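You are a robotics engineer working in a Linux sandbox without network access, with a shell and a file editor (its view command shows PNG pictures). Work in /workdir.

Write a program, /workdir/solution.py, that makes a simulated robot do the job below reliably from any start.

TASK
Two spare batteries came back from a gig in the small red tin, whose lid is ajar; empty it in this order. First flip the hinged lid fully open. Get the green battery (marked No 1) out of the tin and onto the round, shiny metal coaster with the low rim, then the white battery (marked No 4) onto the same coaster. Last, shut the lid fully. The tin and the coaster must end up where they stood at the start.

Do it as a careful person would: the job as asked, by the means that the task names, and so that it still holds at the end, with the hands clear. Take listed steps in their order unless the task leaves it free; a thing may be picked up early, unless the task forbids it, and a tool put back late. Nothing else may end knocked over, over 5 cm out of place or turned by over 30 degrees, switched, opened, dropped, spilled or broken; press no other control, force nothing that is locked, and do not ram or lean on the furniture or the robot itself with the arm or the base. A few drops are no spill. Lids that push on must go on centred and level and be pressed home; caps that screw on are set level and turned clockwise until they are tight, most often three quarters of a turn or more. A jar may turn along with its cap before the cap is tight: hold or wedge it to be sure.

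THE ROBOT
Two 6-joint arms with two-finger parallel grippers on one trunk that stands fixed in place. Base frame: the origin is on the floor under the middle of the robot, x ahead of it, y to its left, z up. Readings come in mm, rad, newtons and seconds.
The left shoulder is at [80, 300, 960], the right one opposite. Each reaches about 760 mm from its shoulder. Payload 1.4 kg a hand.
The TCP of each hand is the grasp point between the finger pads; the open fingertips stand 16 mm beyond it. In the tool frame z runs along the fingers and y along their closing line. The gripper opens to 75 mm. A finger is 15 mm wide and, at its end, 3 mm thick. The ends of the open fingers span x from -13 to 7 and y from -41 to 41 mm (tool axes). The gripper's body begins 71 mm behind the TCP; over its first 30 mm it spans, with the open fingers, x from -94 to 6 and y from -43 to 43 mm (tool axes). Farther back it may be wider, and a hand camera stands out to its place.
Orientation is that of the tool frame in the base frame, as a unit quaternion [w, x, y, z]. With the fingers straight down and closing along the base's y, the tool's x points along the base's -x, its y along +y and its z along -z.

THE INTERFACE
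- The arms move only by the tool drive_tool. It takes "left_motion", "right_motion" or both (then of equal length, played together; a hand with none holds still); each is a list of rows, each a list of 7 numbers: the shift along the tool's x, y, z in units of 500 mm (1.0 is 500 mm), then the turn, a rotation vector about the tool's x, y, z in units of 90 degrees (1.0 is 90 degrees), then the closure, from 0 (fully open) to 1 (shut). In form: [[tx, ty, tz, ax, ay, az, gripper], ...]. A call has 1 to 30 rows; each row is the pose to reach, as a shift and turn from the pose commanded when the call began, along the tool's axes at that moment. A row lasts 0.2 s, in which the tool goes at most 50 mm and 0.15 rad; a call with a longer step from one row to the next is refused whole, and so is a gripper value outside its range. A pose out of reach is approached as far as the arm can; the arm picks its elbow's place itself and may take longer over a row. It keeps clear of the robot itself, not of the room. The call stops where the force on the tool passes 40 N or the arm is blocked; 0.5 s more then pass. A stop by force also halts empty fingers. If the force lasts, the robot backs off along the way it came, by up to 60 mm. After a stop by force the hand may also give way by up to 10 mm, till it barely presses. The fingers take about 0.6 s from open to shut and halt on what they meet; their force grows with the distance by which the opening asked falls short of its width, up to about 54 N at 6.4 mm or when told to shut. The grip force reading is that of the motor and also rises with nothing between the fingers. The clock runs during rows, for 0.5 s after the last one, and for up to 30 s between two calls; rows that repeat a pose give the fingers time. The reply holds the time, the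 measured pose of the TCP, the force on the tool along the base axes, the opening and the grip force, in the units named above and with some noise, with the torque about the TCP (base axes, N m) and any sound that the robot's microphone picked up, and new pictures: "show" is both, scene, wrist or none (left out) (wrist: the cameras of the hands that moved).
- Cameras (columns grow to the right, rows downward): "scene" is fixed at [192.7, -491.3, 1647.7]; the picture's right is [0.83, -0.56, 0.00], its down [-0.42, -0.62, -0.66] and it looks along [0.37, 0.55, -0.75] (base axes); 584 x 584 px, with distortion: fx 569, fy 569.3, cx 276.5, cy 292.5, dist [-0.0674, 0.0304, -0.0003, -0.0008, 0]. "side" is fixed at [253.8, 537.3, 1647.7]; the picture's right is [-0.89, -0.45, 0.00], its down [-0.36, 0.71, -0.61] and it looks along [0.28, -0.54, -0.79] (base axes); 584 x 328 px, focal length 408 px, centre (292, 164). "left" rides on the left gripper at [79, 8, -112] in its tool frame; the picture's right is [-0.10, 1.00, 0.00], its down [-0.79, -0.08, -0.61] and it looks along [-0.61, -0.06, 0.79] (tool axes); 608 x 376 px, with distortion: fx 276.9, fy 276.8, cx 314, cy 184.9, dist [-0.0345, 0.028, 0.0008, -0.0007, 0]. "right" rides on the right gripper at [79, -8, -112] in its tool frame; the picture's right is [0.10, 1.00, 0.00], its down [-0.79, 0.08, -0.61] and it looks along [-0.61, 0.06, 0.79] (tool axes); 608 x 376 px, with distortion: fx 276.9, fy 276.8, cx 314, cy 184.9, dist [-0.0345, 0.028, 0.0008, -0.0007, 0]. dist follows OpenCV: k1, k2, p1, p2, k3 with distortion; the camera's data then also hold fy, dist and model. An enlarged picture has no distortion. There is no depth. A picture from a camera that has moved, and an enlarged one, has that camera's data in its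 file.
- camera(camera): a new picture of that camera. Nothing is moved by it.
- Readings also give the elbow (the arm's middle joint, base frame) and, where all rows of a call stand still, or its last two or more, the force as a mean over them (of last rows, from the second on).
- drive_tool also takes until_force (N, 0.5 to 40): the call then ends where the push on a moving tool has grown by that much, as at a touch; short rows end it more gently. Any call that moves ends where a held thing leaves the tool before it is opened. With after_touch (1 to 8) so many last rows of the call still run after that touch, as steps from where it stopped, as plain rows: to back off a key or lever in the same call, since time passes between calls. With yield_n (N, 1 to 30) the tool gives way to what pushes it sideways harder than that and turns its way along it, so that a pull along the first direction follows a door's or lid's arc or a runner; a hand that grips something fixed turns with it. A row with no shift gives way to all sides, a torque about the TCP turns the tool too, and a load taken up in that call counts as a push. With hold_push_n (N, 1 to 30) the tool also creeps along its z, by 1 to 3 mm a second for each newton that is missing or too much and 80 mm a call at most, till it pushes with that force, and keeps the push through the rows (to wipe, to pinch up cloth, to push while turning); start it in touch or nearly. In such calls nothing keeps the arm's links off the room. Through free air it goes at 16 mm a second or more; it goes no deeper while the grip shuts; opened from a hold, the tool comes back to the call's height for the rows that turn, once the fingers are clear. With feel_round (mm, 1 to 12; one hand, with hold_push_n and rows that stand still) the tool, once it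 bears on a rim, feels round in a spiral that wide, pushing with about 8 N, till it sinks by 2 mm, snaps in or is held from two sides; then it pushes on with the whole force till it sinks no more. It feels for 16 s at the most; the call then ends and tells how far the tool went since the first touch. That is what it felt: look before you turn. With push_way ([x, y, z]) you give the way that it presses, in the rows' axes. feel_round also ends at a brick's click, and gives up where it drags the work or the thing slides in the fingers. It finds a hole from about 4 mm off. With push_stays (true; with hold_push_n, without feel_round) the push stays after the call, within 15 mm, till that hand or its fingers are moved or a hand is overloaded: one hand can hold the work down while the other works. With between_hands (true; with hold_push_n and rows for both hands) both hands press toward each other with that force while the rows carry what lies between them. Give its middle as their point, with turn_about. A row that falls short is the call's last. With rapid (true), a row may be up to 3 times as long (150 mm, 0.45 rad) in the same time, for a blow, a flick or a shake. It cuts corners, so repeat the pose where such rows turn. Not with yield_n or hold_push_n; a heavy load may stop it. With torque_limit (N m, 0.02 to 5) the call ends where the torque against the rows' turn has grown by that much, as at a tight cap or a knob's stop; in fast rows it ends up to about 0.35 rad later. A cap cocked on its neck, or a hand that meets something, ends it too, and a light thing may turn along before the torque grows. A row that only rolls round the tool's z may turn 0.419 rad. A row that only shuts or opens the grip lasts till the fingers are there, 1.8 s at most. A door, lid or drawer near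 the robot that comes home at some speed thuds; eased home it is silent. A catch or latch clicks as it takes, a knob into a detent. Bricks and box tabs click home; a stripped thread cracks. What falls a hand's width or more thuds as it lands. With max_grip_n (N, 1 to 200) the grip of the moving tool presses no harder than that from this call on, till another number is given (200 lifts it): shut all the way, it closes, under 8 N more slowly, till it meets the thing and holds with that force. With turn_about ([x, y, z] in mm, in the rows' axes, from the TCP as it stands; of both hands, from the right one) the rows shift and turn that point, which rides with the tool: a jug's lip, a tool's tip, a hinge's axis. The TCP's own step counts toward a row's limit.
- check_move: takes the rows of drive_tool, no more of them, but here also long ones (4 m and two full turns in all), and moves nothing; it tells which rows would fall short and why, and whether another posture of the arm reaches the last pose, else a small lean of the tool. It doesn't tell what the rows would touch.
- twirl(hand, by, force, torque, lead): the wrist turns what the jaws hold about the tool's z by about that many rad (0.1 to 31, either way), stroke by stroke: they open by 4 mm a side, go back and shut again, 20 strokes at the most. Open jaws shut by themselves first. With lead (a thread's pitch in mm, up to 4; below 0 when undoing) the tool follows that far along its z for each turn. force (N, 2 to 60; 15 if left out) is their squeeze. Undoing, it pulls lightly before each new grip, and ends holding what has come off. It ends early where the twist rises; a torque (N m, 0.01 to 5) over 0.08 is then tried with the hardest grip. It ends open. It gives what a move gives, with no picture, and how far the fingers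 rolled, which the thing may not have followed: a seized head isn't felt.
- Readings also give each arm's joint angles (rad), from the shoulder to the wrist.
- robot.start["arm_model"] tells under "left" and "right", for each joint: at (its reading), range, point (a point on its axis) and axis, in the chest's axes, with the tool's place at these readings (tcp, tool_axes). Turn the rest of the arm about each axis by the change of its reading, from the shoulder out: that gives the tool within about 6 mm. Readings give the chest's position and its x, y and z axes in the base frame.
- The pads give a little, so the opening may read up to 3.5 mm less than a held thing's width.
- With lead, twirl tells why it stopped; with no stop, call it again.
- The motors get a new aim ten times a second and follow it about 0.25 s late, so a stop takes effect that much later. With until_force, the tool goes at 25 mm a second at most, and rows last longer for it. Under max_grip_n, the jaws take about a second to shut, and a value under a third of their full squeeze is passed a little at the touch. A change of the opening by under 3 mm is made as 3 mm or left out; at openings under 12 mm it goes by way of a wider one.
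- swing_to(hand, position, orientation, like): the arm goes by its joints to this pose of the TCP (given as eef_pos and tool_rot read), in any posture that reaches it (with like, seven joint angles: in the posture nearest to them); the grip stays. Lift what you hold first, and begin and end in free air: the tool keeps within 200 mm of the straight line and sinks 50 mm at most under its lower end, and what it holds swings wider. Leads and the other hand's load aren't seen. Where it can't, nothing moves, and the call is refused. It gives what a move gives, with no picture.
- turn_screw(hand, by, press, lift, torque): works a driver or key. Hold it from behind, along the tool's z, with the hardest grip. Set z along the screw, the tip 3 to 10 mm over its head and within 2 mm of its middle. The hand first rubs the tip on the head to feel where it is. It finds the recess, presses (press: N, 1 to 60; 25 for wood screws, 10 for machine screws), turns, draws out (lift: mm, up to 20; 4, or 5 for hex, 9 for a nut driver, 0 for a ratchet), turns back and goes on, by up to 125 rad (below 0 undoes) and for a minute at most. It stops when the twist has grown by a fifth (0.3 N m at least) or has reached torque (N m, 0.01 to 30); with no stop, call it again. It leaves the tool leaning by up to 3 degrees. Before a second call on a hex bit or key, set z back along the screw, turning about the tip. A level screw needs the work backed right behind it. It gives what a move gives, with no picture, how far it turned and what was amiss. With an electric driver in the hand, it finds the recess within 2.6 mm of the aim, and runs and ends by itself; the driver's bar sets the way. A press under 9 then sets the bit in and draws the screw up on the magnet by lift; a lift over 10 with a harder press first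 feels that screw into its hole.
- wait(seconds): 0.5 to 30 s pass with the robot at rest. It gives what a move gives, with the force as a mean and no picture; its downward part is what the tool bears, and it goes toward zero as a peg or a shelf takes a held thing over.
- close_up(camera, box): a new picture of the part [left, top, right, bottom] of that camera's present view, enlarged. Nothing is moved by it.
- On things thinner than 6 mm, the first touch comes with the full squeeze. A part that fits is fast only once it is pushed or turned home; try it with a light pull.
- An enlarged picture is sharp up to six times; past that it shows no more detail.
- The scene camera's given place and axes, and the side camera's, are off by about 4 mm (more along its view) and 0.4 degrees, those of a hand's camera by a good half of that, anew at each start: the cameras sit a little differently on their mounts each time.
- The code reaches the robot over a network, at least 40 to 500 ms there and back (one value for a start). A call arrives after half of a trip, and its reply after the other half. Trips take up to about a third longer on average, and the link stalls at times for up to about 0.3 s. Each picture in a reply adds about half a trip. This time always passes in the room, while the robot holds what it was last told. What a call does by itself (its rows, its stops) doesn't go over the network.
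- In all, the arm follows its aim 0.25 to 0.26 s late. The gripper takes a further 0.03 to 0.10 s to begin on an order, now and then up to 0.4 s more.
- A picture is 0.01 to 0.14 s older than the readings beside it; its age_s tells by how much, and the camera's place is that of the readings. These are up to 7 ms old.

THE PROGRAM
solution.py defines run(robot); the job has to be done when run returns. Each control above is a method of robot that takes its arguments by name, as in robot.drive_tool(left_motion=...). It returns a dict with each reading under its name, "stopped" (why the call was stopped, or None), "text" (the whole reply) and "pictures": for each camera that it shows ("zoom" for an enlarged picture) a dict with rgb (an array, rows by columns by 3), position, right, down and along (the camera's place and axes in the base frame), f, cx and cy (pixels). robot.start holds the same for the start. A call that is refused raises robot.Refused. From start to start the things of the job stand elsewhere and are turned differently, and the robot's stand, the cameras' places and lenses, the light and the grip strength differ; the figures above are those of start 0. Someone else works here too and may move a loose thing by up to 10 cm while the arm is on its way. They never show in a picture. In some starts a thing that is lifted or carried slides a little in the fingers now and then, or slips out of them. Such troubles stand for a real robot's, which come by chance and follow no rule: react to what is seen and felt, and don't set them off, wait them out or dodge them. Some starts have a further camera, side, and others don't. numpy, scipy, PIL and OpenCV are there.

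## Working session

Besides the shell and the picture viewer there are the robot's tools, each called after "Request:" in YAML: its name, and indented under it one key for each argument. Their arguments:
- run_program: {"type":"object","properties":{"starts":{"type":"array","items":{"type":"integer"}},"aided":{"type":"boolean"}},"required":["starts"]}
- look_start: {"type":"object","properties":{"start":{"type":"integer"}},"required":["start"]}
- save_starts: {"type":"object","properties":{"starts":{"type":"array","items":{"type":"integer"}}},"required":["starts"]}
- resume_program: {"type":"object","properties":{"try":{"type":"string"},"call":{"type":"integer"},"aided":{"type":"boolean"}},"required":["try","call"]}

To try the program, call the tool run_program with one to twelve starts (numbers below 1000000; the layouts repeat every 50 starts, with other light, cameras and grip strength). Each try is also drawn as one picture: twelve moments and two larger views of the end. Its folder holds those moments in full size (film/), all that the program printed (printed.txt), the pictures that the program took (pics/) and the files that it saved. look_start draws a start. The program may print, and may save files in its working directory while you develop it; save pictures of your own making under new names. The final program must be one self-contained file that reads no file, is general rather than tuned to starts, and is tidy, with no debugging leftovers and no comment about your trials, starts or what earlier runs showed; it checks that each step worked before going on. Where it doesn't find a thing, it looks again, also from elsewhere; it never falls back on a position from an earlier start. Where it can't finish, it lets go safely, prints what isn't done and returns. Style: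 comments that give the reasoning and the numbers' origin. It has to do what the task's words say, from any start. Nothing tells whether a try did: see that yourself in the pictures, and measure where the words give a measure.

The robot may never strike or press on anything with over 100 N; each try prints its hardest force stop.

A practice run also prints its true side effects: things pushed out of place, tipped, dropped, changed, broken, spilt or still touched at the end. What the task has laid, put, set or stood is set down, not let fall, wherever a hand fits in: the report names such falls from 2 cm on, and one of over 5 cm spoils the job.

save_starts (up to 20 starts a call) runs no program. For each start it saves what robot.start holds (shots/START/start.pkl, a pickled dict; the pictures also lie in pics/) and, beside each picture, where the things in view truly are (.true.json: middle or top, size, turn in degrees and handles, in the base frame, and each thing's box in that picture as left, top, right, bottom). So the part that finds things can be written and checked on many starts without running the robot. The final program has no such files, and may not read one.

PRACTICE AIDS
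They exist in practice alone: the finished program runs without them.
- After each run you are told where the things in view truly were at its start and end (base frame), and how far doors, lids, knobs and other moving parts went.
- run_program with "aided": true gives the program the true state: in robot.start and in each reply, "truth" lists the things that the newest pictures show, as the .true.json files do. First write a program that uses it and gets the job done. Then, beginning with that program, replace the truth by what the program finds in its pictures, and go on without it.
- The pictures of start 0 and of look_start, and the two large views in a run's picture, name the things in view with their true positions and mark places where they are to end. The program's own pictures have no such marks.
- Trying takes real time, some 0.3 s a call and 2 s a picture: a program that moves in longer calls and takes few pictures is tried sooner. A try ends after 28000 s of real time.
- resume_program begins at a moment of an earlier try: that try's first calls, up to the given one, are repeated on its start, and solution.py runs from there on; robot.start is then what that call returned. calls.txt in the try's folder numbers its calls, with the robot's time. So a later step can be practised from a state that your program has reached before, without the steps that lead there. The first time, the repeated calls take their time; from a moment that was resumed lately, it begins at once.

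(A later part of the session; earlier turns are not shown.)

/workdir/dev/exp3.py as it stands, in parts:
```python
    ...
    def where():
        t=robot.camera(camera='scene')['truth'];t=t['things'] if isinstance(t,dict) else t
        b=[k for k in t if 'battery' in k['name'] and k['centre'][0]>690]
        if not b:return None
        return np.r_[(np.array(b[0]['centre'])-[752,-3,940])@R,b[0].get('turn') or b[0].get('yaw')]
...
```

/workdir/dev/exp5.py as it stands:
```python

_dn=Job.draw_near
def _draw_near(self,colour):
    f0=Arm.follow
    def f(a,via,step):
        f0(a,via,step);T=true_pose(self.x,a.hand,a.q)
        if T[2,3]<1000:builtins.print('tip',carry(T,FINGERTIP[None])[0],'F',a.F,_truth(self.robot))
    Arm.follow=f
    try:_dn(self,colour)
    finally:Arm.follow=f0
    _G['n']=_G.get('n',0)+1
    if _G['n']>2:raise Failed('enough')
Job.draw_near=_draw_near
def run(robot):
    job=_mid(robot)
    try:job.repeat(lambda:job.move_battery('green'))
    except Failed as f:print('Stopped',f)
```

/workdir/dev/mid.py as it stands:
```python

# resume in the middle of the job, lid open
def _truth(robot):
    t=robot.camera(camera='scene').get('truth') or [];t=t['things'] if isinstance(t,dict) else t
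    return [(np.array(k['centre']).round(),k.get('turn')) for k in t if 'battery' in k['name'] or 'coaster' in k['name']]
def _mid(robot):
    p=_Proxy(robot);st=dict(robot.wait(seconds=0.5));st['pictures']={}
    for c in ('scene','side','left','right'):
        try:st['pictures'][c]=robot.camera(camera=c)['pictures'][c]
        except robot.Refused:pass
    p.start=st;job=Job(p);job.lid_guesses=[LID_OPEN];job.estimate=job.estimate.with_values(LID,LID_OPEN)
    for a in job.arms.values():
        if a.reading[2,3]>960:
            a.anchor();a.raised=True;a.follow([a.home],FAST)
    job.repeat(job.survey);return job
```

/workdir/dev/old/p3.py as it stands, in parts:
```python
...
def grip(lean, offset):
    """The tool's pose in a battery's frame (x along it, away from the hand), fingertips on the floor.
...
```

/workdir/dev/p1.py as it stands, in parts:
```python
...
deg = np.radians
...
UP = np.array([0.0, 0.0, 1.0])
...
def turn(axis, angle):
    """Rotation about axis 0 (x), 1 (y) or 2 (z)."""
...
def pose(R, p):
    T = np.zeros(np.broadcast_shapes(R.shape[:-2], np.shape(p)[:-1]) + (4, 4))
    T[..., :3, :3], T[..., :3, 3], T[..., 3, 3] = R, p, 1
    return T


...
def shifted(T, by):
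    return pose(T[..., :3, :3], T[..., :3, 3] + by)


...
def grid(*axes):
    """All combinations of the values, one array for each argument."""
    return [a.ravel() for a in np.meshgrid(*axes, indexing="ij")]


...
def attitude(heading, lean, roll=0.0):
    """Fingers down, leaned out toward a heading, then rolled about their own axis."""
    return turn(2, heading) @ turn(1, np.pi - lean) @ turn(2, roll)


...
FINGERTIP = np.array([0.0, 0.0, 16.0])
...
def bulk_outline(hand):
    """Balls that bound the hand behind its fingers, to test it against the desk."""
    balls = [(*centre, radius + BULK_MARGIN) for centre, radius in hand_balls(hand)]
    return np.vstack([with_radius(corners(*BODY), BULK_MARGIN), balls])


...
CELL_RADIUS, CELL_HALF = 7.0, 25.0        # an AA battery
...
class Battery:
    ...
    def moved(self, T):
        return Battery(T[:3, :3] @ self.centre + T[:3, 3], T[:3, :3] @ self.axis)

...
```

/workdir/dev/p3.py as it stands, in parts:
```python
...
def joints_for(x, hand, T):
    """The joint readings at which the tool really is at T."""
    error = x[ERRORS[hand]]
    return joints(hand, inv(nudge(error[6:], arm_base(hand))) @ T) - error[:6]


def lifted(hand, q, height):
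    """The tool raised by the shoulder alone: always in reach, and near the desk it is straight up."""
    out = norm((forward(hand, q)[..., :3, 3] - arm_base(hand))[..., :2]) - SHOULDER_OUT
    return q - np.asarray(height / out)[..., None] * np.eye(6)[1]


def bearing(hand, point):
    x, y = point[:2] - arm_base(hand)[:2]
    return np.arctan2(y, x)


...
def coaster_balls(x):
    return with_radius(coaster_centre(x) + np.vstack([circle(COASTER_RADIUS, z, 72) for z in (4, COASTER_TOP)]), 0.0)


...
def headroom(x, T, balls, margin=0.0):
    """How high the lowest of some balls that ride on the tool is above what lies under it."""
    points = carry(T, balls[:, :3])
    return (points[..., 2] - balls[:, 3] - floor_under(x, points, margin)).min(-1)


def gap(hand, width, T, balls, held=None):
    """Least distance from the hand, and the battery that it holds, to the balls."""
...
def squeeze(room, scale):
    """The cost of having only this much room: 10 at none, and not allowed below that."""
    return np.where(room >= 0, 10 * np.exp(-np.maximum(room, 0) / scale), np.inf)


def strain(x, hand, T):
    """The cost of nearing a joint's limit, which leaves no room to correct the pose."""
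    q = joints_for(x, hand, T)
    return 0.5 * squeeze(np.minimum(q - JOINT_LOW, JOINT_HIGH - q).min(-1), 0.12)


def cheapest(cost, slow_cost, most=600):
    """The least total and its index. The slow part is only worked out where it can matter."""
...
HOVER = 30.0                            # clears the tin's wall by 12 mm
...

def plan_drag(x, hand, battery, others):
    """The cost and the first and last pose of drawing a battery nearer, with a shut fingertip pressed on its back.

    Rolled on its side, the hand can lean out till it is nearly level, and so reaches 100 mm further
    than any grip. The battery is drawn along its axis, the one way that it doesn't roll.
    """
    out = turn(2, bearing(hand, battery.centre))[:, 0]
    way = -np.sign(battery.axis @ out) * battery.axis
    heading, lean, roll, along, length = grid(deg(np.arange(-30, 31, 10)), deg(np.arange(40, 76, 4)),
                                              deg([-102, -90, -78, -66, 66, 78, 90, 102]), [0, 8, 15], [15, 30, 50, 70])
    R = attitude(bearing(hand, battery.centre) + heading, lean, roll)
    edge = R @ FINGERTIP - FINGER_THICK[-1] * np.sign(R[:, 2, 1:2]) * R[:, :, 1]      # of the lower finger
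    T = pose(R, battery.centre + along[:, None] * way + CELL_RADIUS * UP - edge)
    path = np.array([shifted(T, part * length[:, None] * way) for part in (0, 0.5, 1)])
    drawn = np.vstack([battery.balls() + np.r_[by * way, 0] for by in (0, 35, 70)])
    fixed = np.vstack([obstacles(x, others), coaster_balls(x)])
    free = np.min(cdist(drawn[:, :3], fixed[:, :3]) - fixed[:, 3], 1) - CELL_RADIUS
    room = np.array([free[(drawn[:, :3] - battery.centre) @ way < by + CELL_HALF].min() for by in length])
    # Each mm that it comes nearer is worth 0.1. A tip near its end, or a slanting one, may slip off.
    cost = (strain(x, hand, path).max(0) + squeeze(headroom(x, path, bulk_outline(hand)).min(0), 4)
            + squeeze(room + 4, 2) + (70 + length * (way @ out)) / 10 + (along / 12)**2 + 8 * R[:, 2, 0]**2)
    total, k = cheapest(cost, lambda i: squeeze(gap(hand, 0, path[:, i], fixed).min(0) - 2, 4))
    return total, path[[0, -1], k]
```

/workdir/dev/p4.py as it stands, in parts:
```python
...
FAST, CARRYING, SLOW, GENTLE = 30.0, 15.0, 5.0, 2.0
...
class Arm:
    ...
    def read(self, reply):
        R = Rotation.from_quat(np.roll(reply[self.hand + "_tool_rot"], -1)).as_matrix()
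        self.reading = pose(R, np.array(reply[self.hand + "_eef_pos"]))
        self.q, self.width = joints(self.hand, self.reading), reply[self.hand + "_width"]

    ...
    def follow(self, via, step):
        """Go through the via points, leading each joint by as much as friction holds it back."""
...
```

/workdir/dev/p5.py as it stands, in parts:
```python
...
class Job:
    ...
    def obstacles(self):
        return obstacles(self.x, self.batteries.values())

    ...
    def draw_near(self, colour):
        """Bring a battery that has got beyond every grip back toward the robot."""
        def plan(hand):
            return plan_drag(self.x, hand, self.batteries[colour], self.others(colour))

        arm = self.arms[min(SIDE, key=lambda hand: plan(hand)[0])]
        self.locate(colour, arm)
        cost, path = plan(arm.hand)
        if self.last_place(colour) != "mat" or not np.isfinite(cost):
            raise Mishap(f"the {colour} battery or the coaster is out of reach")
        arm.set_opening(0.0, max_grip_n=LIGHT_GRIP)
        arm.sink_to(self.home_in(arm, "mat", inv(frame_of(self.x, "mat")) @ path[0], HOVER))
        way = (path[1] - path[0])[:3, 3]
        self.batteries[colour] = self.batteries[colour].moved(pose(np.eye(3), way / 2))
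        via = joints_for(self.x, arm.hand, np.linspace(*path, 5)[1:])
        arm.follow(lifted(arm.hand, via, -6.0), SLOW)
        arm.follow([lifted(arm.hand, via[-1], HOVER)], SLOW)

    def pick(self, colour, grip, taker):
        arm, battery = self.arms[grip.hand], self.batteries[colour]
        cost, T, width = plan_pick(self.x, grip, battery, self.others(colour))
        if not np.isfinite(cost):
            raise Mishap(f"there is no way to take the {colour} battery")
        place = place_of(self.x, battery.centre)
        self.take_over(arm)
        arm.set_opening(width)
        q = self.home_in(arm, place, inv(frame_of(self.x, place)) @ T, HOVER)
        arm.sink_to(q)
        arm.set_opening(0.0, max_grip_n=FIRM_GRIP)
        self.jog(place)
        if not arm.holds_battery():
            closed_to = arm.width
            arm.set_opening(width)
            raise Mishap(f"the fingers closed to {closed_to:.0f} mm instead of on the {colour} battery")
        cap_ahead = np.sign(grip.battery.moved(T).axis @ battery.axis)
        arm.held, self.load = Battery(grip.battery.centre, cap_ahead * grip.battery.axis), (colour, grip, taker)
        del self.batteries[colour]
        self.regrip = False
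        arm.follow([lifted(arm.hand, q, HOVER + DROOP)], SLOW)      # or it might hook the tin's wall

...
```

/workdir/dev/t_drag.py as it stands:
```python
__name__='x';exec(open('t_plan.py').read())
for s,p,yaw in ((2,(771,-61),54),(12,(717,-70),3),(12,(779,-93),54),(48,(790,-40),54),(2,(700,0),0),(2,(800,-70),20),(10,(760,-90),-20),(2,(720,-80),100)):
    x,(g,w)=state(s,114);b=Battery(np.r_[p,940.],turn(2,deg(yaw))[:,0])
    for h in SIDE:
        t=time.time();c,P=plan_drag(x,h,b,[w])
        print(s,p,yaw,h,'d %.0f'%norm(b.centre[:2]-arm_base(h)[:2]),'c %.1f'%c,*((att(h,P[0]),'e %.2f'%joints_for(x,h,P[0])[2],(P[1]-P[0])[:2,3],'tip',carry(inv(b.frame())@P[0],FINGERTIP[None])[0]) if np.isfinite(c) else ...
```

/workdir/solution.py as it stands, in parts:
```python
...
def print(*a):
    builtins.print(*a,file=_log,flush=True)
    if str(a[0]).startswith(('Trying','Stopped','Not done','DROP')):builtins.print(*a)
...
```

Request:
resume_program:
  try: "070_start762"
  call: 103
  aided: true

```text
start 762: the program ran to its end; ended at 331 s after 116 calls; force stops 0; side effects: none; picture: runs/073_start762/film.png
truly, at the start (base frame, mm): pick tin lid middle [621.0, 101.0, 971.0], turned to 29.6 degrees (shut 0.0, open 115.0); rechargeable battery middle [608.0, 110.0, 942.0], turned -90.0 degrees; metal coaster middle [752.0, -3.0, 937.0], turned 90.0 degrees; rechargeable battery middle [633.0, 90.0, 942.0], turned -90.0 degrees; clear key middle [620.0, 369.0, 946.0], slid to -0.0 (shut 0.0, open 2.0); keypad full stop key middle [620.0, 388.0, 946.0], slid to -0.0 (shut 0.0, open 2.0); keypad zero key middle [620.0, 416.0, 946.0], slid to -0.0 (shut 0.0, open 2.0); keypad enter key middle [640.0, 369.0, 947.0], slid to -0.0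 (shut 0.0, open 2.0); keypad three key middle [640.0, 388.0, 947.0], slid to -0.0 (shut 0.0, open 2.0); keypad two key middle [640.0, 406.0, 947.0], slid to -0.0 (shut 0.0, open 2.0); right arrow key middle [620.0, 449.0, 946.0], slid to -0.0 (shut 0.0, open 2.0); keypad equals key middle [661.0, 369.0, 948.0], slid to -0.0 (shut 0.0, open 2.0); keypad one key middle [640.0, 425.0, 947.0], slid to -0.0 (shut 0.0, open 2.0); keypad six key middle [661.0, 388.0, 948.0], slid to -0.0 (shut 0.0, open 2.0); down arrow key middle [620.0, 468.0, 946.0], slid to -0.0 (shut 0.0, open 2.0); keypad five key middle [661.0, 406.0, 948.0], slid to -0.0 (shut 0.0, open 2.0)
truly, at the end (base frame, mm): pick tin lid middle [650.0, 136.0, 986.0], turned to 115.0 degrees (shut 0.0, open 115.0); rechargeable battery middle [689.0, -74.0, 940.0], turned -89.0 degrees; metal coaster middle [752.0, -3.0, 937.0], turned 90.0 degrees; rechargeable battery middle [633.0, 91.0, 942.0], turned -88.0 degrees; pick tin middle [620.0, 100.0, 943.0], turned -40.0 degrees; desk mat middle [682.0, 113.0, 932.0], turned -90.0 degrees; clear key middle [620.0, 369.0, 946.0], slid to -0.0 (shut 0.0, open 2.0); keypad full stop key middle [620.0, 388.0, 946.0], slid to -0.0 (shut 0.0, open 2.0); mouse pad middle [685.0, -301.0, 934.0], turned -90.0 degrees; keypad enter key middle [640.0, 369.0, 947.0], slid to -0.0 (shut 0.0, open 2.0); keypad zero key middle [620.0, 416.0, 946.0], slid to -0.0 (shut 0.0, open 2.0); keypad three key middle [640.0, 388.0, 947.0], slid to -0.0 (shut 0.0, open 2.0); keypad two key middle [640.0, 406.0, 947.0], slid to -0.0 (shut 0.0, open 2.0); keypad equals key middle [661.0, 369.0, 948.0], slid to -0.0 (shut 0.0, open 2.0); right arrow key middle [620.0, 449.0, 946.0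], slid to -0.0 (shut 0.0, open 2.0); keypad six key middle [661.0, 388.0, 948.0], slid to -0.0 (shut 0.0, open 2.0)
truly, parts that move: pick tin lid turns from 0 (shut) to 115 (open) degrees: 29.6 at the start, 29.6 to 115 on the way, 115 at the end; clear key slides from 0 (shut) to 2 (open) mm: -0 at the start, -0 to -0 on the way, -0 at the end; keypad full stop key slides from 0 (shut) to 2 (open) mm: -0 at the start, -0 to -0 on the way, -0 at the end; keypad zero key slides from 0 (shut) to 2 (open) mm: -0 at the start, -0 to -0 on the way, -0 at the end; keypad enter key slides from 0 (shut) to 2 (open) mm: -0 at the start, -0 to -0 on the way, -0 at the end; keypad three key slides from 0 (shut) to 2 (open) mm: -0 at the start, -0 to -0 on the way, -0 at the end; keypad two key slides from 0 (shut) to 2 (open) mm: -0 at the start, -0 to -0 on the way, -0 at the end; right arrow key slides from 0 (shut) to 2 (open) mm: -0 at the start, -0 to -0 on the way, -0 at the end
3 5.0 90 56 | tip [728.6 -70.  947.9] bat [717. -70. 940.] Fz 1.9 | tip [716.7 -68.5 948.2] bat [715. -70. 940.] Fz 0.5 | tip [704.8 -70.2 947.7] bat [712. -71. 940.] Fz 0.5 end [712. -71. 940.]
10 5.0 90 56 | tip [725.1 -70.4 947.7] bat [712. -71. 940.] Fz 2.0 | tip [715.  -70.3 947.9] bat [710. -71. 940.] Fz -0.3 | tip [702.7 -70.8 947.6] bat [707. -71. 940.] Fz 1.4 end [707. -71. 940.]
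20 5.0 90 56 | tip [721.5 -68.1 946.9] bat [707. -71. 940.] Fz 2.7 | tip [713.1 -69.7 947.3] bat [706. -72. 940.] Fz 0.3 | tip [698.8 -70.8 947. ] bat [704. -73. 940.] Fz 0.8 end [703. -73. 940.]
10 1.0 90 56 | tip [715.8 -71.5 947.4] bat [703. -73. 940.] Fz 3.5 | tip [705.7 -71.7 947.5] bat [702. -73. 940.] Fz 0.2 | tip [694.1 -73.  947.4] bat [699. -73. 940.] Fz 0.0 end [699. -73. 940.]
10 20.0 90 56 | tip [711.1 -71.5 947.2] bat [699. -73. 940.] Fz 1.7 | tip [702.7 -72.6 947.7] bat [697. -75. 940.] Fz 0.6 | tip [690.1 -73.5 947.4] bat [694. -75. 940.] Fz -0.6 end [693. -75. 940.]
10 5.0 60 52 | tip [707.  -68.3 948.2] bat [693. -73. 940.] Fz 0.5 | tip [695.5 -72.  947.3] bat [692. -78. 940.] Fz 1.0 | tip [682.1 -72.4 945.9] bat [688. -81. 940.] Fz 1.3 end [689. -81. 940.]
10 5.0 30 45 | tip [677.4 -83.7 938.6] bat [689. -76. 940.] Fz 1.9 | tip [675.1 -81.7 937.6] bat [689. -76. 940.] Fz 1.4 | tip [671.2 -79.1 939.6] bat [689. -74. 940.] Fz -0.7 end [689. -74. 940.]
```

```bash
cd /workdir/dev && python3 - <<'E'
s=open('p3.py').read()
i=s.index('def plan_drag')
s=s[:i]+'''def plan_drag(x, hand, battery, others):
    """The cost, the fingers' poses and the battery's shift for drawing it nearer with the shut fingers on its back.

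    Rolled on its side, the hand can lean out till it is nearly level, and so reaches 100 mm further
    than any grip. The battery is drawn along its axis, the one way that it doesn't roll. It follows
    a finger that hooks over its far end, but only a fifth of the way one that merely strokes it.
    """
    out = turn(2, bearing(hand, battery.centre))[:, 0]
    way = -np.sign(battery.axis @ out) * battery.axis
    heading, lean, roll, along, length = grid(deg(np.arange(-30, 31, 10)), deg(np.arange(40, 73, 4)),
                                              deg([-102, -90, -78, -66, 66, 78, 90, 102]),
                                              [CELL_HALF, 12, 0, -10, -20], [20, 40, 60])
    R = attitude(bearing(hand, battery.centre) + heading, lean, roll)
    # The lower finger's back, 7 mm behind its tip.
    back = R @ [-3, 0, FINGERTIP[2] - 7] - 4 * np.sign(R[:, 2, 1:2]) * R[:, :, 1]
    T = pose(R, battery.centre - along[:, None] * way + CELL_RADIUS * UP - back)
    path = np.array([shifted(T, part * length[:, None] * way) for part in np.linspace(0, 1, 4)])
    shift = np.where(along == CELL_HALF, length, np.minimum(length, CELL_HALF + 7 + along) / 5)
    fixed = np.vstack([obstacles(x, others), coaster_balls(x)])
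    ahead = np.arange(5, 65, 5.0)
    free = cdist(battery.centre + (CELL_HALF - 4 + ahead[:, None]) * way, fixed[:, :3]) - fixed[:, 3] - CELL_RADIUS
    room = np.interp(shift, ahead, np.minimum.accumulate(free.min(1)))
    # A finger that slants sideways may slip off.
    cost = (strain(x, hand, path).max(0) + squeeze(headroom(x, path, bulk_outline(hand)).min(0), 4)
            + squeeze(room + 4, 2) + 8 * R[:, 2, 0]**2 + 100 / (-shift * (way @ out) + 1))
    total, k = cheapest(cost, lambda i: squeeze(gap(hand, 0, path[:, i], fixed).min(0) - 1, 3))
    return total, path[:, k], shift[k] * way
'''
open('p3.py','w').write(s)
s=open('p5.py').read()
s=s.replace("cost, path = plan(arm.hand)\n        if self.last_place","cost, path, shift = plan(arm.hand)\n        if self.last_place")
i=s.index('        way = (path[1] - path[0])[:3, 3]\n        self.batteries[colour] = self.batteries[colour].moved(pose(np.eye(3), way / 2))');j=s.index('    def pick(')
s=s[:i]+'''        self.batteries[colour] = self.batteries[colour].moved(pose(np.eye(3), shift))
        via = joints_for(self.x, arm.hand, path[1:])
        arm.follow(lifted(arm.hand, via, -6.0), SLOW)
        arm.follow([lifted(arm.hand, via[-1], HOVER)], SLOW)

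'''+s[j:]
open('p5.py','w').write(s)
s=open('t_drag.py').read().replace('c,P=','c,P,sh=').replace("(P[1]-P[0])[:2,3]","sh[:2]");open('t_drag.py','w').write(s)
s=open('exp5.py').read().replace(">2:raise",">8:raise");open('exp5.py','w').write(s)
E
python3 t_drag.py; ./mk.sh dbg.py mid.py exp5.py
```

```text
2 (771, -61) 54 left d 797 c inf 0.1s
2 (771, -61) 54 right d 750 c 23.4 [ 10.3  64.  -90. ] e 0.46 [-3.8 -5.2] tip [ 6.  -6.2  7.5] 0.1s
12 (717, -70) 3 left d 754 c 25.0 [-9.9 64.  90. ] e 0.58 [-4.4 -0.2] tip [-2.  -3.2  7.5] 0.1s
12 (717, -70) 3 right d 696 c 2.7 [ 10.9  60.  -90. ] e 0.81 [-59.9  -3.1] tip [33.6  0.9  7. ] 0.1s
12 (779, -93) 54 left d 819 c inf 0.1s
12 (779, -93) 54 right d 748 c 21.4 [-10.3  64.   90. ] e 0.51 [-3.8 -5.2] tip [ 7.6 -4.   7.5] 0.1s
48 (790, -40) 54 left d 805 c inf 0.1s
48 (790, -40) 54 right d 775 c 45.3 [ 11.2  68.  -90. ] e 0.52 [-1.4 -1.9] tip [-14.   -6.    8.1] 0.1s
2 (700, 0) 0 left d 707 c 8.0 [ 9. 64. 90.] e 0.55 [-60.  -0.] tip [33.5  0.8  7.5] 0.1s
2 (700, 0) 0 right d 707 c 5.0 [-19.5  60.   90. ] e 0.65 [-60.  -0.] tip [32.8  3.7  7. ] 0.1s
2 (800, -70) 20 left d 827 c inf 0.1s
2 (800, -70) 20 right d 775 c 39.7 [-10.2  68.   90. ] e 0.60 [-2.3 -0.8] tip [-11.5   1.2   8.1] 0.1s
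10 (760, -90) -20 left d 801 c inf 0.1s
10 (760, -90) -20 right d 731 c 14.3 [-9.2 68.  90. ] e 0.67 [-56.4  20.5] tip [30.8  6.3  8.1] 0.1s
2 (720, -80) 100 left d 762 c 41.9 [-0.8 68.  90. ] e 0.45 [-0.7  3.9] tip [ 7.2 -8.1  8.1] 0.1s
2 (720, -80) 100 right d 696 c 10.6 [-2.3 56.  90. ] e 0.85 [ 10.4 -59.1] tip [29.1 -7.5  6.4] 0.1s
built
```

Request:
resume_program:
  try: "070_start752"
  call: 124
  aided: true

```text
start 752: the program ran to its end; ended at 689 s after 211 calls; force stops 0; side effects: none; picture: runs/074_start752/film.png
truly, at the start (base frame, mm): pick tin lid middle [621.0, 101.0, 971.0], turned to 29.6 degrees (shut 0.0, open 115.0); rechargeable battery middle [608.0, 110.0, 942.0], turned -90.0 degrees; metal coaster middle [760.0, -3.0, 937.0], turned 48.0 degrees; rechargeable battery middle [633.0, 89.0, 942.0], turned -90.0 degrees; clear key middle [620.0, 369.0, 946.0], slid to -0.0 (shut 0.0, open 2.0); keypad full stop key middle [620.0, 388.0, 946.0], slid to -0.0 (shut 0.0, open 2.0); keypad zero key middle [620.0, 416.0, 946.0], slid to -0.0 (shut 0.0, open 2.0); keypad enter key middle [640.0, 369.0, 947.0], slid to -0.0 (shut 0.0, open 2.0); keypad three key middle [640.0, 388.0, 947.0], slid to -0.0 (shut 0.0, open 2.0); keypad two key middle [640.0, 406.0, 947.0], slid to -0.0 (shut 0.0, open 2.0); right arrow key middle [620.0, 449.0, 946.0], slid to -0.0 (shut 0.0, open 2.0); keypad equals key middle [661.0, 369.0, 948.0], slid to -0.0 (shut 0.0, open 2.0); keypad one key middle [640.0, 425.0, 947.0], slid to -0.0 (shut 0.0, open 2.0); keypad six key middle [661.0, 388.0, 948.0], slid to -0.0 (shut 0.0, open 2.0); down arrow key middle [620.0, 468.0, 946.0], slid to -0.0 (shut 0.0, open 2.0); keypad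 five key middle [661.0, 406.0, 948.0], slid to -0.0 (shut 0.0, open 2.0)
truly, at the end (base frame, mm): pick tin lid middle [650.0, 136.0, 986.0], turned to 115.0 degrees (shut 0.0, open 115.0); rechargeable battery middle [744.0, -8.0, 948.0], turned -72.0 degrees; metal coaster middle [760.0, -2.0, 937.0], turned 48.0 degrees; rechargeable battery middle [632.0, 89.0, 942.0], turned -90.0 degrees; pick tin middle [620.0, 100.0, 943.0], turned -40.0 degrees; desk mat middle [682.0, 113.0, 932.0], turned -90.0 degrees; mouse pad middle [685.0, -301.0, 934.0], turned -90.0 degrees; tablet middle [889.0, 109.0, 1091.0], turned -90.0 degrees; desk middle [873.0, 84.0, 889.0], slid to 0.1 (shut 0.0, open 170.0); stylus middle [914.0, 118.0, 1194.0], turned -90.0 degrees; speaker key middle [904.0, -138.0, 973.0], slid to -0.0 (shut 0.0, open 2.0); keypad equals key middle [661.0, 369.0, 948.0], slid to -0.0 (shut 0.0, open 2.0); keypad plus key middle [682.0, 369.0, 950.0], slid to -0.0 (shut 0.0, open 2.0); keypad enter key middle [640.0, 369.0, 947.0], slid to -0.0 (shut 0.0, open 2.0); keypad minus key middle [703.0, 369.0, 951.0], slid to -0.0 (shut 0.0, open 2.0); calculator key middle [719.0, 369.0, 952.0], slid to -0.0 (shut 0.0, open 2.0)
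truly, parts that move: pick tin lid turns from 0 (shut) to 115 (open) degrees: 29.6 at the start, 29.6 to 115 on the way, 115 at the end; clear key slides from 0 (shut) to 2 (open) mm: -0 at the start, -0 to -0 on the way, -0 at the end; keypad full stop key slides from 0 (shut) to 2 (open) mm: -0 at the start, -0 to -0 on the way, -0 at the end; keypad zero key slides from 0 (shut) to 2 (open) mm: -0 at the start, -0 to -0 on the way, -0 at the end; keypad enter key slides from 0 (shut) to 2 (open) mm: -0 at the start, -0 to -0 on the way, -0 at the end; keypad three key slides from 0 (shut) to 2 (open) mm: -0 at the start, -0 to -0 on the way, -0 at the end; keypad two key slides from 0 (shut) to 2 (open) mm: -0 at the start, -0 to -0 on the way, -0 at the end; right arrow key slides from 0 (shut) to 2 (open) mm: -0 at the start, -0 to -0 on the way, -0 at the end
[(array([724., -45., 940.]), None), (array([760.,  -2., 937.]), None), (array([632.,  89., 942.]), None)]
tip [710.6 -32.9 971.8] F [4.0, 1.7, -2.1] [(array([723., -45., 940.]), None), (array([760.,  -2., 937.]), None), (array([632.,  89., 942.]), None)]
tip [744.8 -51.  975.3] F [-8.3, -3.8, -0.3] [(array([722., -44., 940.]), None), (array([760.,  -2., 937.]), None), (array([632.,  89., 942.]), None)]
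tip [746.4 -50.1 978.1] F [-2.6, -0.5, 0.3] [(array([722., -44., 940.]), None), (array([760.,  -2., 937.]), None), (array([632.,  89., 942.]), None)]
tip [747.2 -50.4 978. ] F [-7.9, -2.2, -1.8] [(array([722., -44., 940.]), None), (array([760.,  -2., 937.]), None), (array([632.,  89., 942.]), None)]
tip [747.5 -50.9 977.8] F [0.1, 0.3, 0.3] [(array([722., -44., 940.]), None), (array([760.,  -2., 937.]), None), (array([632.,  89., 942.]), None)]
tip [747.9 -51.7 949.5] F [-1.2, 0.5, 2.6] [(array([722., -44., 940.]), None), (array([760.,  -2., 937.]), None), (array([632.,  89., 942.]), None)]
tip [697.6 -30.7 951.2] F [6.8, 2.5, 0.6] [(array([708., -42., 940.]), None), (array([760.,  -2., 937.]), None), (array([632.,  89., 942.]), None)]
tip [690.3 -28.  967.1] F [-0.5, -0.6, -2.8] [(array([708., -41., 940.]), None), (array([760.,  -2., 937.]), None), (array([632.,  89., 942.]), None)]
tip [733.9 -47.3 978.4] F [-6.5, -2.5, 0.0] [(array([708., -41., 940.]), None), (array([760.,  -2., 937.]), None), (array([632.,  89., 942.]), None)]
tip [734.4 -46.7 947.9] F [-7.6, -2.7, -0.4] [(array([708., -41., 940.]), None), (array([760.,  -2., 937.]), None), (array([632.,  89., 942.]), None)]
tip [682.4 -28.8 950.4] F [6.7, 1.7, 0.0] [(array([689., -38., 940.]), None), (array([760.,  -2., 937.]), None), (array([632.,  89., 942.]), None)]
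tip [676.5 -24.8 971.9] F [1.0, -0.4, -0.8] [(array([689., -38., 940.]), None), (array([760.,  -2., 937.]), None), (array([632.,  89., 942.]), None)]
tip [712.9 -45.4 977.4] F [-3.2, -1.3, 1.4] [(array([688., -38., 940.]), None), (array([760.,  -2., 937.]), None), (array([632.,  89., 942.]), None)]
tip [714.3 -46.1 949. ] F [-4.7, -2.0, 0.7] [(array([688., -38., 940.]), None), (array([760.,  -2., 937.]), None), (array([632.,  89., 942.]), None)]
tip [663.7 -23.8 951.2] F [5.4, 2.1, -0.2] [(array([668., -33., 940.]), None), (array([760.,  -2., 937.]), None), (array([632.,  89., 942.]), None)]
tip [656.9 -22.1 972. ] F [4.2, 3.0, -1.0] [(array([668., -33., 940.]), None), (array([760.,  -2., 937.]), None), (array([632.,  89., 942.]), None)]
```

```bash
cd /workdir/runs/074_start752; grep -n "green\|PLAN\|Trying\|PICK\|LAY\|TEXT" log.txt | cut -c1-150; grep "^tip" printed.txt | cut -c1-80 | head -30
```

```text
17:  [13] green 0.18 coaster [738.4 -42.6 948.2] yaw 138 true [771. -61. 940.] 0.3s
18:  [14] green 0.73 mat [762.9 -61.9 940.2] yaw -18 true [771. -61. 940.] 0.4s
22:  [17] green 0.83 mat [762.5 -62.5 940.3] yaw -19 true [771. -61. 940.] 0.3s
23:NO PLAN
30:  [21] green 0.95 mat [765.8 -59.8 941.3] yaw -26 true [771. -61. 940.] 0.4s
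42:  [25] green 0.95 mat [750.4 -55.  941.7] yaw -19 true [756. -57. 940.] 0.3s
43:NO PLAN
49:  [29] green 0.95 mat [750.2 -55.5 941.8] yaw -19 true [756. -57. 940.] 0.3s
62:  [33] green 0.86 mat [736.5 -48.8 941.8] yaw -25 true [742. -50. 940.] 0.3s
63:NO PLAN
69:  [37] green 0.95 mat [736.5 -49.1 941.8] yaw -23 true [742. -50. 940.] 0.4s
80:  [41] green 0.88 mat [716.5 -43.8 941.7] yaw -26 true [722. -44. 940.] 0.3s
81:NO PLAN
87:  [45] green 1.01 mat [716.5 -43.7 941.8] yaw -23 true [722. -44. 940.] 0.3s
101:  [49] green 0.87 mat [702.7 -40.8 941.8] yaw -26 true [708. -41. 940.] 0.3s
102:NO PLAN
108:  [53] green 0.98 mat [702.6 -40.4 941.8] yaw -21 true [708. -41. 940.] 0.3s
119:  [57] green 0.90 mat [682.5 -36.9 941.8] yaw -26 true [688. -38. 940.] 0.3s
120:NO PLAN
126:  [61] green 1.02 mat [682.6 -37.  941.8] yaw -22 true [688. -38. 940.] 0.3s
137:  [65] green 0.85 mat [662.3 -32.7 941.8] yaw -22 true [668. -33. 940.] 0.3s
138:PLAN left 50/21 -> left 50/21 1.1s
147:  [70] green 0.91 mat [661.8 -32.1 942. ] yaw -20 true [668. -33. 940.] 0.4s
148:PICK green cost 8.2 w 32.0 at [634.8 -22.3 950.3]
155:LAY green cost 10.9 at [725.5 -14.5 950. ] yaw 17 twist -40 slope -0
173:  [74] green 0.89 coaster [737.3  -8.3 950.3] yaw 18 true [744.  -8. 948.] 0.3s
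tip [783.5 -62.9 978.9] F [-6.3, -1.2, 0.2] [(array([771., -61., 940.]), None), 
tip [783.7 -63.3 979.5] F [-6.3, -1.2, 0.1] [(array([771., -61., 940.]), None), 
tip [785.3 -64.4 950.9] F [-6.7, -1.7, 0.8] [(array([771., -61., 940.]), None), 
tip [735.1 -39.9 951.3] F [7.0, 2.8, 0.0] [(array([757., -57., 940.]), None), (a
tip [729.1 -37.8 968.8] F [2.0, 0.9, -2.1] [(array([756., -57., 940.]), None), (
tip [780.2 -61.4 980.3] F [-5.1, -1.1, 0.6] [(array([756., -57., 940.]), None), 
tip [780.5 -61.2 978.3] F [-5.1, -1.9, -0.2] [(array([756., -57., 940.]), None),
tip [782.7 -62.4 978.7] F [-16.6, -4.5, -0.7] [(array([756., -57., 940.]), None)
tip [782.9 -63.  949.7] F [-2.9, -0.5, 1.6] [(array([756., -57., 940.]), None), 
tip [728.3 -46.1 951.2] F [6.2, 1.9, -0.3] [(array([741., -54., 940.]), None), (
tip [724.5 -41.6 974.8] F [1.6, 0.0, -2.1] [(array([740., -53., 940.]), None), (
tip [767.  -57.5 979.2] F [1.7, 1.6, 1.7] [(array([742., -50., 940.]), None), (a
tip [768.8 -57.6 949.2] F [-3.5, -1.0, 0.9] [(array([742., -50., 940.]), None), 
tip [716.6 -35.5 950.6] F [7.2, 1.9, 1.0] [(array([724., -45., 940.]), None), (a
tip [710.6 -32.9 971.8] F [4.0, 1.7, -2.1] [(array([723., -45., 940.]), None), (
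tip [744.8 -51.  975.3] F [-8.3, -3.8, -0.3] [(array([722., -44., 940.]), None),
tip [746.4 -50.1 978.1] F [-2.6, -0.5, 0.3] [(array([722., -44., 940.]), None), 
tip [747.2 -50.4 978. ] F [-7.9, -2.2, -1.8] [(array([722., -44., 940.]), None),
tip [747.5 -50.9 977.8] F [0.1, 0.3, 0.3] [(array([722., -44., 940.]), None), (a
tip [747.9 -51.7 949.5] F [-1.2, 0.5, 2.6] [(array([722., -44., 940.]), None), (
tip [697.6 -30.7 951.2] F [6.8, 2.5, 0.6] [(array([708., -42., 940.]), None), (a
tip [690.3 -28.  967.1] F [-0.5, -0.6, -2.8] [(array([708., -41., 940.]), None),
tip [733.9 -47.3 978.4] F [-6.5, -2.5, 0.0] [(array([708., -41., 940.]), None), 
tip [734.4 -46.7 947.9] F [-7.6, -2.7, -0.4] [(array([708., -41., 940.]), None),
tip [682.4 -28.8 950.4] F [6.7, 1.7, 0.0] [(array([689., -38., 940.]), None), (a
tip [676.5 -24.8 971.9] F [1.0, -0.4, -0.8] [(array([689., -38., 940.]), None), 
tip [712.9 -45.4 977.4] F [-3.2, -1.3, 1.4] [(array([688., -38., 940.]), None), 
tip [714.3 -46.1 949. ] F [-4.7, -2.0, 0.7] [(array([688., -38., 940.]), None), 
tip [663.7 -23.8 951.2] F [5.4, 2.1, -0.2] [(array([668., -33., 940.]), None), (
tip [656.9 -22.1 972. ] F [4.2, 3.0, -1.0] [(array([668., -33., 940.]), None), (
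```

```bash
cd /workdir/dev && sed -i 's/arm.follow(lifted(arm.hand, via, -6.0), SLOW)/arm.follow(lifted(arm.hand, via, -14.0), SLOW)/' p5.py && cat > peek2.py <<'E'
import numpy as np, cv2
def run(robot):
    def tr(r):
        t=r.get('truth') or [];t=t['things'] if isinstance(t,dict) else t
        return [(k['centre'],k.get('turn_deg',k.get('turned'))) for k in t if 'battery' in k['name'] or 'coaster' in k['name']]
    r=robot.start
    print(r['t'],r['right_eef_pos'],r['right_tool_rot'],r['right_joint angles'],r['right_width'])
    for k in range(3):
        p=robot.camera(camera='right');cv2.imwrite(f'h{k}.png',p['pictures']['right']['rgb'][...,::-1])
        if k==0:print([t for t in (p['truth']['things'] if isinstance(p['truth'],dict) else p['truth']) if 'battery' in t['name']][:1])
        r=robot.wait(seconds=0.5);print(tr(p),r['right_eef_pos'])
E
cp peek2.py ../solution.py
```

```text
(no output)
```

Request:
resume_program:
  try: "070_start752"
  call: 108
  aided: true

```text
start 752: the program ran to its end; ended at 238 s after 6 calls; force stops 0; side effects: none; picture: runs/075_start752/film.png
truly, at the start (base frame, mm): pick tin lid middle [621.0, 101.0, 971.0], turned to 29.6 degrees (shut 0.0, open 115.0); rechargeable battery middle [608.0, 110.0, 942.0], turned -90.0 degrees; metal coaster middle [760.0, -3.0, 937.0], turned 48.0 degrees; rechargeable battery middle [633.0, 89.0, 942.0], turned -90.0 degrees; clear key middle [620.0, 369.0, 946.0], slid to -0.0 (shut 0.0, open 2.0); keypad full stop key middle [620.0, 388.0, 946.0], slid to -0.0 (shut 0.0, open 2.0); keypad zero key middle [620.0, 416.0, 946.0], slid to -0.0 (shut 0.0, open 2.0); keypad enter key middle [640.0, 369.0, 947.0], slid to -0.0 (shut 0.0, open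 2.0); keypad three key middle [640.0, 388.0, 947.0], slid to -0.0 (shut 0.0, open 2.0); keypad two key middle [640.0, 406.0, 947.0], slid to -0.0 (shut 0.0, open 2.0); right arrow key middle [620.0, 449.0, 946.0], slid to -0.0 (shut 0.0, open 2.0); keypad equals key middle [661.0, 369.0, 948.0], slid to -0.0 (shut 0.0, open 2.0); keypad one key middle [640.0, 425.0, 947.0], slid to -0.0 (shut 0.0, open 2.0); keypad six key middle [661.0, 388.0, 948.0], slid to -0.0 (shut 0.0, open 2.0); down arrow key middle [620.0, 468.0, 946.0], slid to -0.0 (shut 0.0, open 2.0); keypad five key middle [661.0, 406.0, 948.0], slid to -0.0 (shut 0.0, open 2.0)
truly, at the end (base frame, mm): pick tin lid middle [650.0, 136.0, 986.0], turned to 115.0 degrees (shut 0.0, open 115.0); rechargeable battery middle [769.0, -64.0, 940.0], turned 70.0 degrees; metal coaster middle [760.0, -3.0, 937.0], turned 48.0 degrees; desk mat middle [682.0, 113.0, 932.0], turned -90.0 degrees; speaker key middle [904.0, -138.0, 973.0], slid to -0.0 (shut 0.0, open 2.0); pick tin middle [620.0, 100.0, 943.0], turned -40.0 degrees; desk middle [873.0, 84.0, 889.0], slid to 0.1 (shut 0.0, open 170.0); small speaker middle [928.0, -140.0, 965.0], turned -94.0 degrees; earbud case middle [886.0, -194.0, 1058.0], turned -90.0 degrees; clear key middle [620.0, 369.0, 946.0], slid to -0.0 (shut 0.0, open 2.0); keypad full stop key middle [620.0, 388.0, 946.0], slid to -0.0 (shut 0.0, open 2.0); earbud case lid middle [888.0, -188.0, 1098.0], turned to -0.0 degrees (shut 0.0, open 95.0); keypad enter key middle [640.0, 369.0, 947.0], slid to -0.0 (shut 0.0, open 2.0); mouse pad middle [685.0, -301.0, 934.0], turned -90.0 degrees; keypad zero key middle [620.0, 416.0, 946.0], slid to -0.0 (shut 0.0, open 2.0); keypad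 three key middle [640.0, 388.0, 947.0], slid to -0.0 (shut 0.0, open 2.0)
truly, parts that move: pick tin lid turns from 0 (shut) to 115 (open) degrees: 29.6 at the start, 29.6 to 115 on the way, 115 at the end; clear key slides from 0 (shut) to 2 (open) mm: -0 at the start, -0 to -0 on the way, -0 at the end; keypad full stop key slides from 0 (shut) to 2 (open) mm: -0 at the start, -0 to -0 on the way, -0 at the end; keypad zero key slides from 0 (shut) to 2 (open) mm: -0 at the start, -0 to -0 on the way, -0 at the end; keypad enter key slides from 0 (shut) to 2 (open) mm: -0 at the start, -0 to -0 on the way, -0 at the end; keypad three key slides from 0 (shut) to 2 (open) mm: -0 at the start, -0 to -0 on the way, -0 at the end; keypad two key slides from 0 (shut) to 2 (open) mm: -0 at the start, -0 to -0 on the way, -0 at the end; right arrow key slides from 0 (shut) to 2 (open) mm: -0 at the start, -0 to -0 on the way, -0 at the end
231.9 [736.5, -52.5, 956.8] [0.507, -0.545, 0.654, -0.137] [0.393, 1.183, 0.0, 0.518, 0.337, 1.538, -0.976] 16.4
[{'name': 'rechargeable battery', 'centre': [769.0, -64.0, 940.0], 'size': [14.0, 50.0, 14.0], 'yaw': 70.0, 'tilt': 103, 'foot_top_z': [932.0, 949.0]}]
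[([769.0, -64.0, 940.0], None), ([760.0, -3.0, 937.0], None), ([633.0, 89.0, 942.0], None)] [736.5, -52.5, 956.7]
[([769.0, -64.0, 940.0], None), ([760.0, -3.0, 937.0], None), ([633.0, 89.0, 942.0], None)] [736.4, -52.5, 956.7]
[([769.0, -64.0, 940.0], None), ([760.0, -3.0, 937.0], None), ([633.0, 89.0, 942.0], None)] [736.4, -52.5, 956.6]
```

```bash
cd /workdir/dev && cat > peek2.py <<'E'
import numpy as np, cv2
def run(robot):
    n=[0]
    def show(r,tag):
        p=robot.camera(camera='right');t=p.get('truth') or [];t=t['things'] if isinstance(t,dict) else t
        cv2.imwrite(f'h{n[0]:02d}.png',p['pictures']['right']['rgb'][...,::-1]);n[0]+=1
        print(tag,r['t'],r['right_eef_pos'],r['right_joint angles'][1:5:2],r['right_width'],[(k['centre'],k.get('yaw'),k.get('tilt')) for k in t if ('battery' in k['name'] or 'coaster' in k['name']) and k['centre'][0]>700])
    show(robot.start,'start')
    for k in range(6):show(robot.wait(seconds=0.5),'wait')
    show(robot.drive_tool(right_motion=[[0,0,0,0,0,0,1-17.8/75]]*2),'open')
    for k in range(2):show(robot.wait(seconds=0.5),'wait')
E
cp peek2.py ../solution.py
```

```text
(no output)
```

Request:
resume_program:
  try: "070_start752"
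  call: 98
  aided: true

```text
start 752: the program ran to its end; ended at 236 s after 19 calls; force stops 0; side effects: cell is still touched; picture: runs/076_start752/film.png
truly, at the start (base frame, mm): pick tin lid middle [621.0, 101.0, 971.0], turned to 29.6 degrees (shut 0.0, open 115.0); rechargeable battery middle [608.0, 110.0, 942.0], turned -90.0 degrees; metal coaster middle [760.0, -3.0, 937.0], turned 48.0 degrees; rechargeable battery middle [633.0, 89.0, 942.0], turned -90.0 degrees; clear key middle [620.0, 369.0, 946.0], slid to -0.0 (shut 0.0, open 2.0); keypad full stop key middle [620.0, 388.0, 946.0], slid to -0.0 (shut 0.0, open 2.0); keypad zero key middle [620.0, 416.0, 946.0], slid to -0.0 (shut 0.0, open 2.0); keypad enter key middle [640.0, 369.0, 947.0], slid to -0.0 (shut 0.0, open 2.0); keypad three key middle [640.0, 388.0, 947.0], slid to -0.0 (shut 0.0, open 2.0); keypad two key middle [640.0, 406.0, 947.0], slid to -0.0 (shut 0.0, open 2.0); right arrow key middle [620.0, 449.0, 946.0], slid to -0.0 (shut 0.0, open 2.0); keypad equals key middle [661.0, 369.0, 948.0], slid to -0.0 (shut 0.0, open 2.0); keypad one key middle [640.0, 425.0, 947.0], slid to -0.0 (shut 0.0, open 2.0); keypad six key middle [661.0, 388.0, 948.0], slid to -0.0 (shut 0.0, open 2.0); down arrow key middle [620.0, 468.0, 946.0], slid to -0.0 (shut 0.0, open 2.0); keypad five key middle [661.0, 406.0, 948.0], slid to -0.0 (shut 0.0, open 2.0)
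truly, at the end (base frame, mm): pick tin lid middle [650.0, 136.0, 986.0], turned to 115.0 degrees (shut 0.0, open 115.0); rechargeable battery middle [758.0, -34.0, 948.0], turned -34.0 degrees; metal coaster middle [760.0, -3.0, 937.0], turned 48.0 degrees; desk mat middle [682.0, 113.0, 932.0], turned -90.0 degrees; speaker key middle [904.0, -138.0, 973.0], slid to -0.0 (shut 0.0, open 2.0); pick tin middle [620.0, 100.0, 943.0], turned -40.0 degrees; desk middle [873.0, 84.0, 889.0], slid to 0.1 (shut 0.0, open 170.0); small speaker middle [928.0, -140.0, 965.0], turned -94.0 degrees; earbud case middle [886.0, -194.0, 1058.0], turned -90.0 degrees; clear key middle [620.0, 369.0, 946.0], slid to -0.0 (shut 0.0, open 2.0); keypad full stop key middle [620.0, 388.0, 946.0], slid to -0.0 (shut 0.0, open 2.0); earbud case lid middle [888.0, -188.0, 1098.0], turned to -0.0 degrees (shut 0.0, open 95.0); keypad enter key middle [640.0, 369.0, 947.0], slid to -0.0 (shut 0.0, open 2.0); mouse pad middle [685.0, -301.0, 934.0], turned -90.0 degrees; keypad zero key middle [620.0, 416.0, 946.0], slid to -0.0 (shut 0.0, open 2.0); keypad three key middle [640.0, 388.0, 947.0], slid to -0.0 (shut 0.0, open 2.0)
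truly, parts that move: pick tin lid turns from 0 (shut) to 115 (open) degrees: 29.6 at the start, 29.6 to 115 on the way, 115 at the end; clear key slides from 0 (shut) to 2 (open) mm: -0 at the start, -0 to -0 on the way, -0 at the end; keypad full stop key slides from 0 (shut) to 2 (open) mm: -0 at the start, -0 to -0 on the way, -0 at the end; keypad zero key slides from 0 (shut) to 2 (open) mm: -0 at the start, -0 to -0 on the way, -0 at the end; keypad enter key slides from 0 (shut) to 2 (open) mm: -0 at the start, -0 to -0 on the way, -0 at the end; keypad three key slides from 0 (shut) to 2 (open) mm: -0 at the start, -0 to -0 on the way, -0 at the end; keypad two key slides from 0 (shut) to 2 (open) mm: -0 at the start, -0 to -0 on the way, -0 at the end; right arrow key slides from 0 (shut) to 2 (open) mm: -0 at the start, -0 to -0 on the way, -0 at the end
start 216.6 [733.2, -54.0, 956.9] [1.183, 0.496] 13.6 [([751.0, -34.0, 949.0], -29.0, 24), ([760.0, -3.0, 937.0], 48.0, 0)]
wait 218.6 [734.5, -51.5, 956.2] [1.19, 0.497] 13.6 [([753.0, -33.0, 949.0], -29.0, 25), ([760.0, -3.0, 937.0], 48.0, 0)]
wait 220.5 [734.4, -53.4, 956.3] [1.192, 0.489] 13.6 [([752.0, -34.0, 949.0], -29.0, 24), ([760.0, -3.0, 937.0], 48.0, 0)]
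wait 222.6 [734.6, -52.5, 955.3] [1.196, 0.482] 13.6 [([752.0, -34.0, 949.0], -29.0, 24), ([760.0, -3.0, 937.0], 48.0, 0)]
wait 224.5 [732.9, -51.8, 956.3] [1.189, 0.49] 13.6 [([751.0, -34.0, 949.0], -29.0, 24), ([760.0, -3.0, 937.0], 48.0, 0)]
wait 226.5 [733.7, -53.5, 956.6] [1.192, 0.483] 13.6 [([751.0, -34.0, 949.0], -29.0, 24), ([760.0, -3.0, 937.0], 48.0, 0)]
wait 228.6 [735.3, -53.0, 955.9] [1.189, 0.501] 13.6 [([752.0, -33.0, 949.0], -29.0, 24), ([760.0, -3.0, 937.0], 48.0, 0)]
open 231.7 [734.7, -52.8, 956.2] [1.192, 0.489] 17.8 [([758.0, -34.0, 948.0], -34.0, 6), ([760.0, -3.0, 937.0], 48.0, 0)]
wait 233.7 [734.6, -52.8, 956.0] [1.192, 0.489] 17.8 [([758.0, -34.0, 948.0], -34.0, 6), ([760.0, -3.0, 937.0], 48.0, 0)]
wait 235.7 [734.6, -52.8, 956.0] [1.192, 0.489] 17.8 [([758.0, -34.0, 948.0], -34.0, 6), ([760.0, -3.0, 937.0], 48.0, 0)]
```

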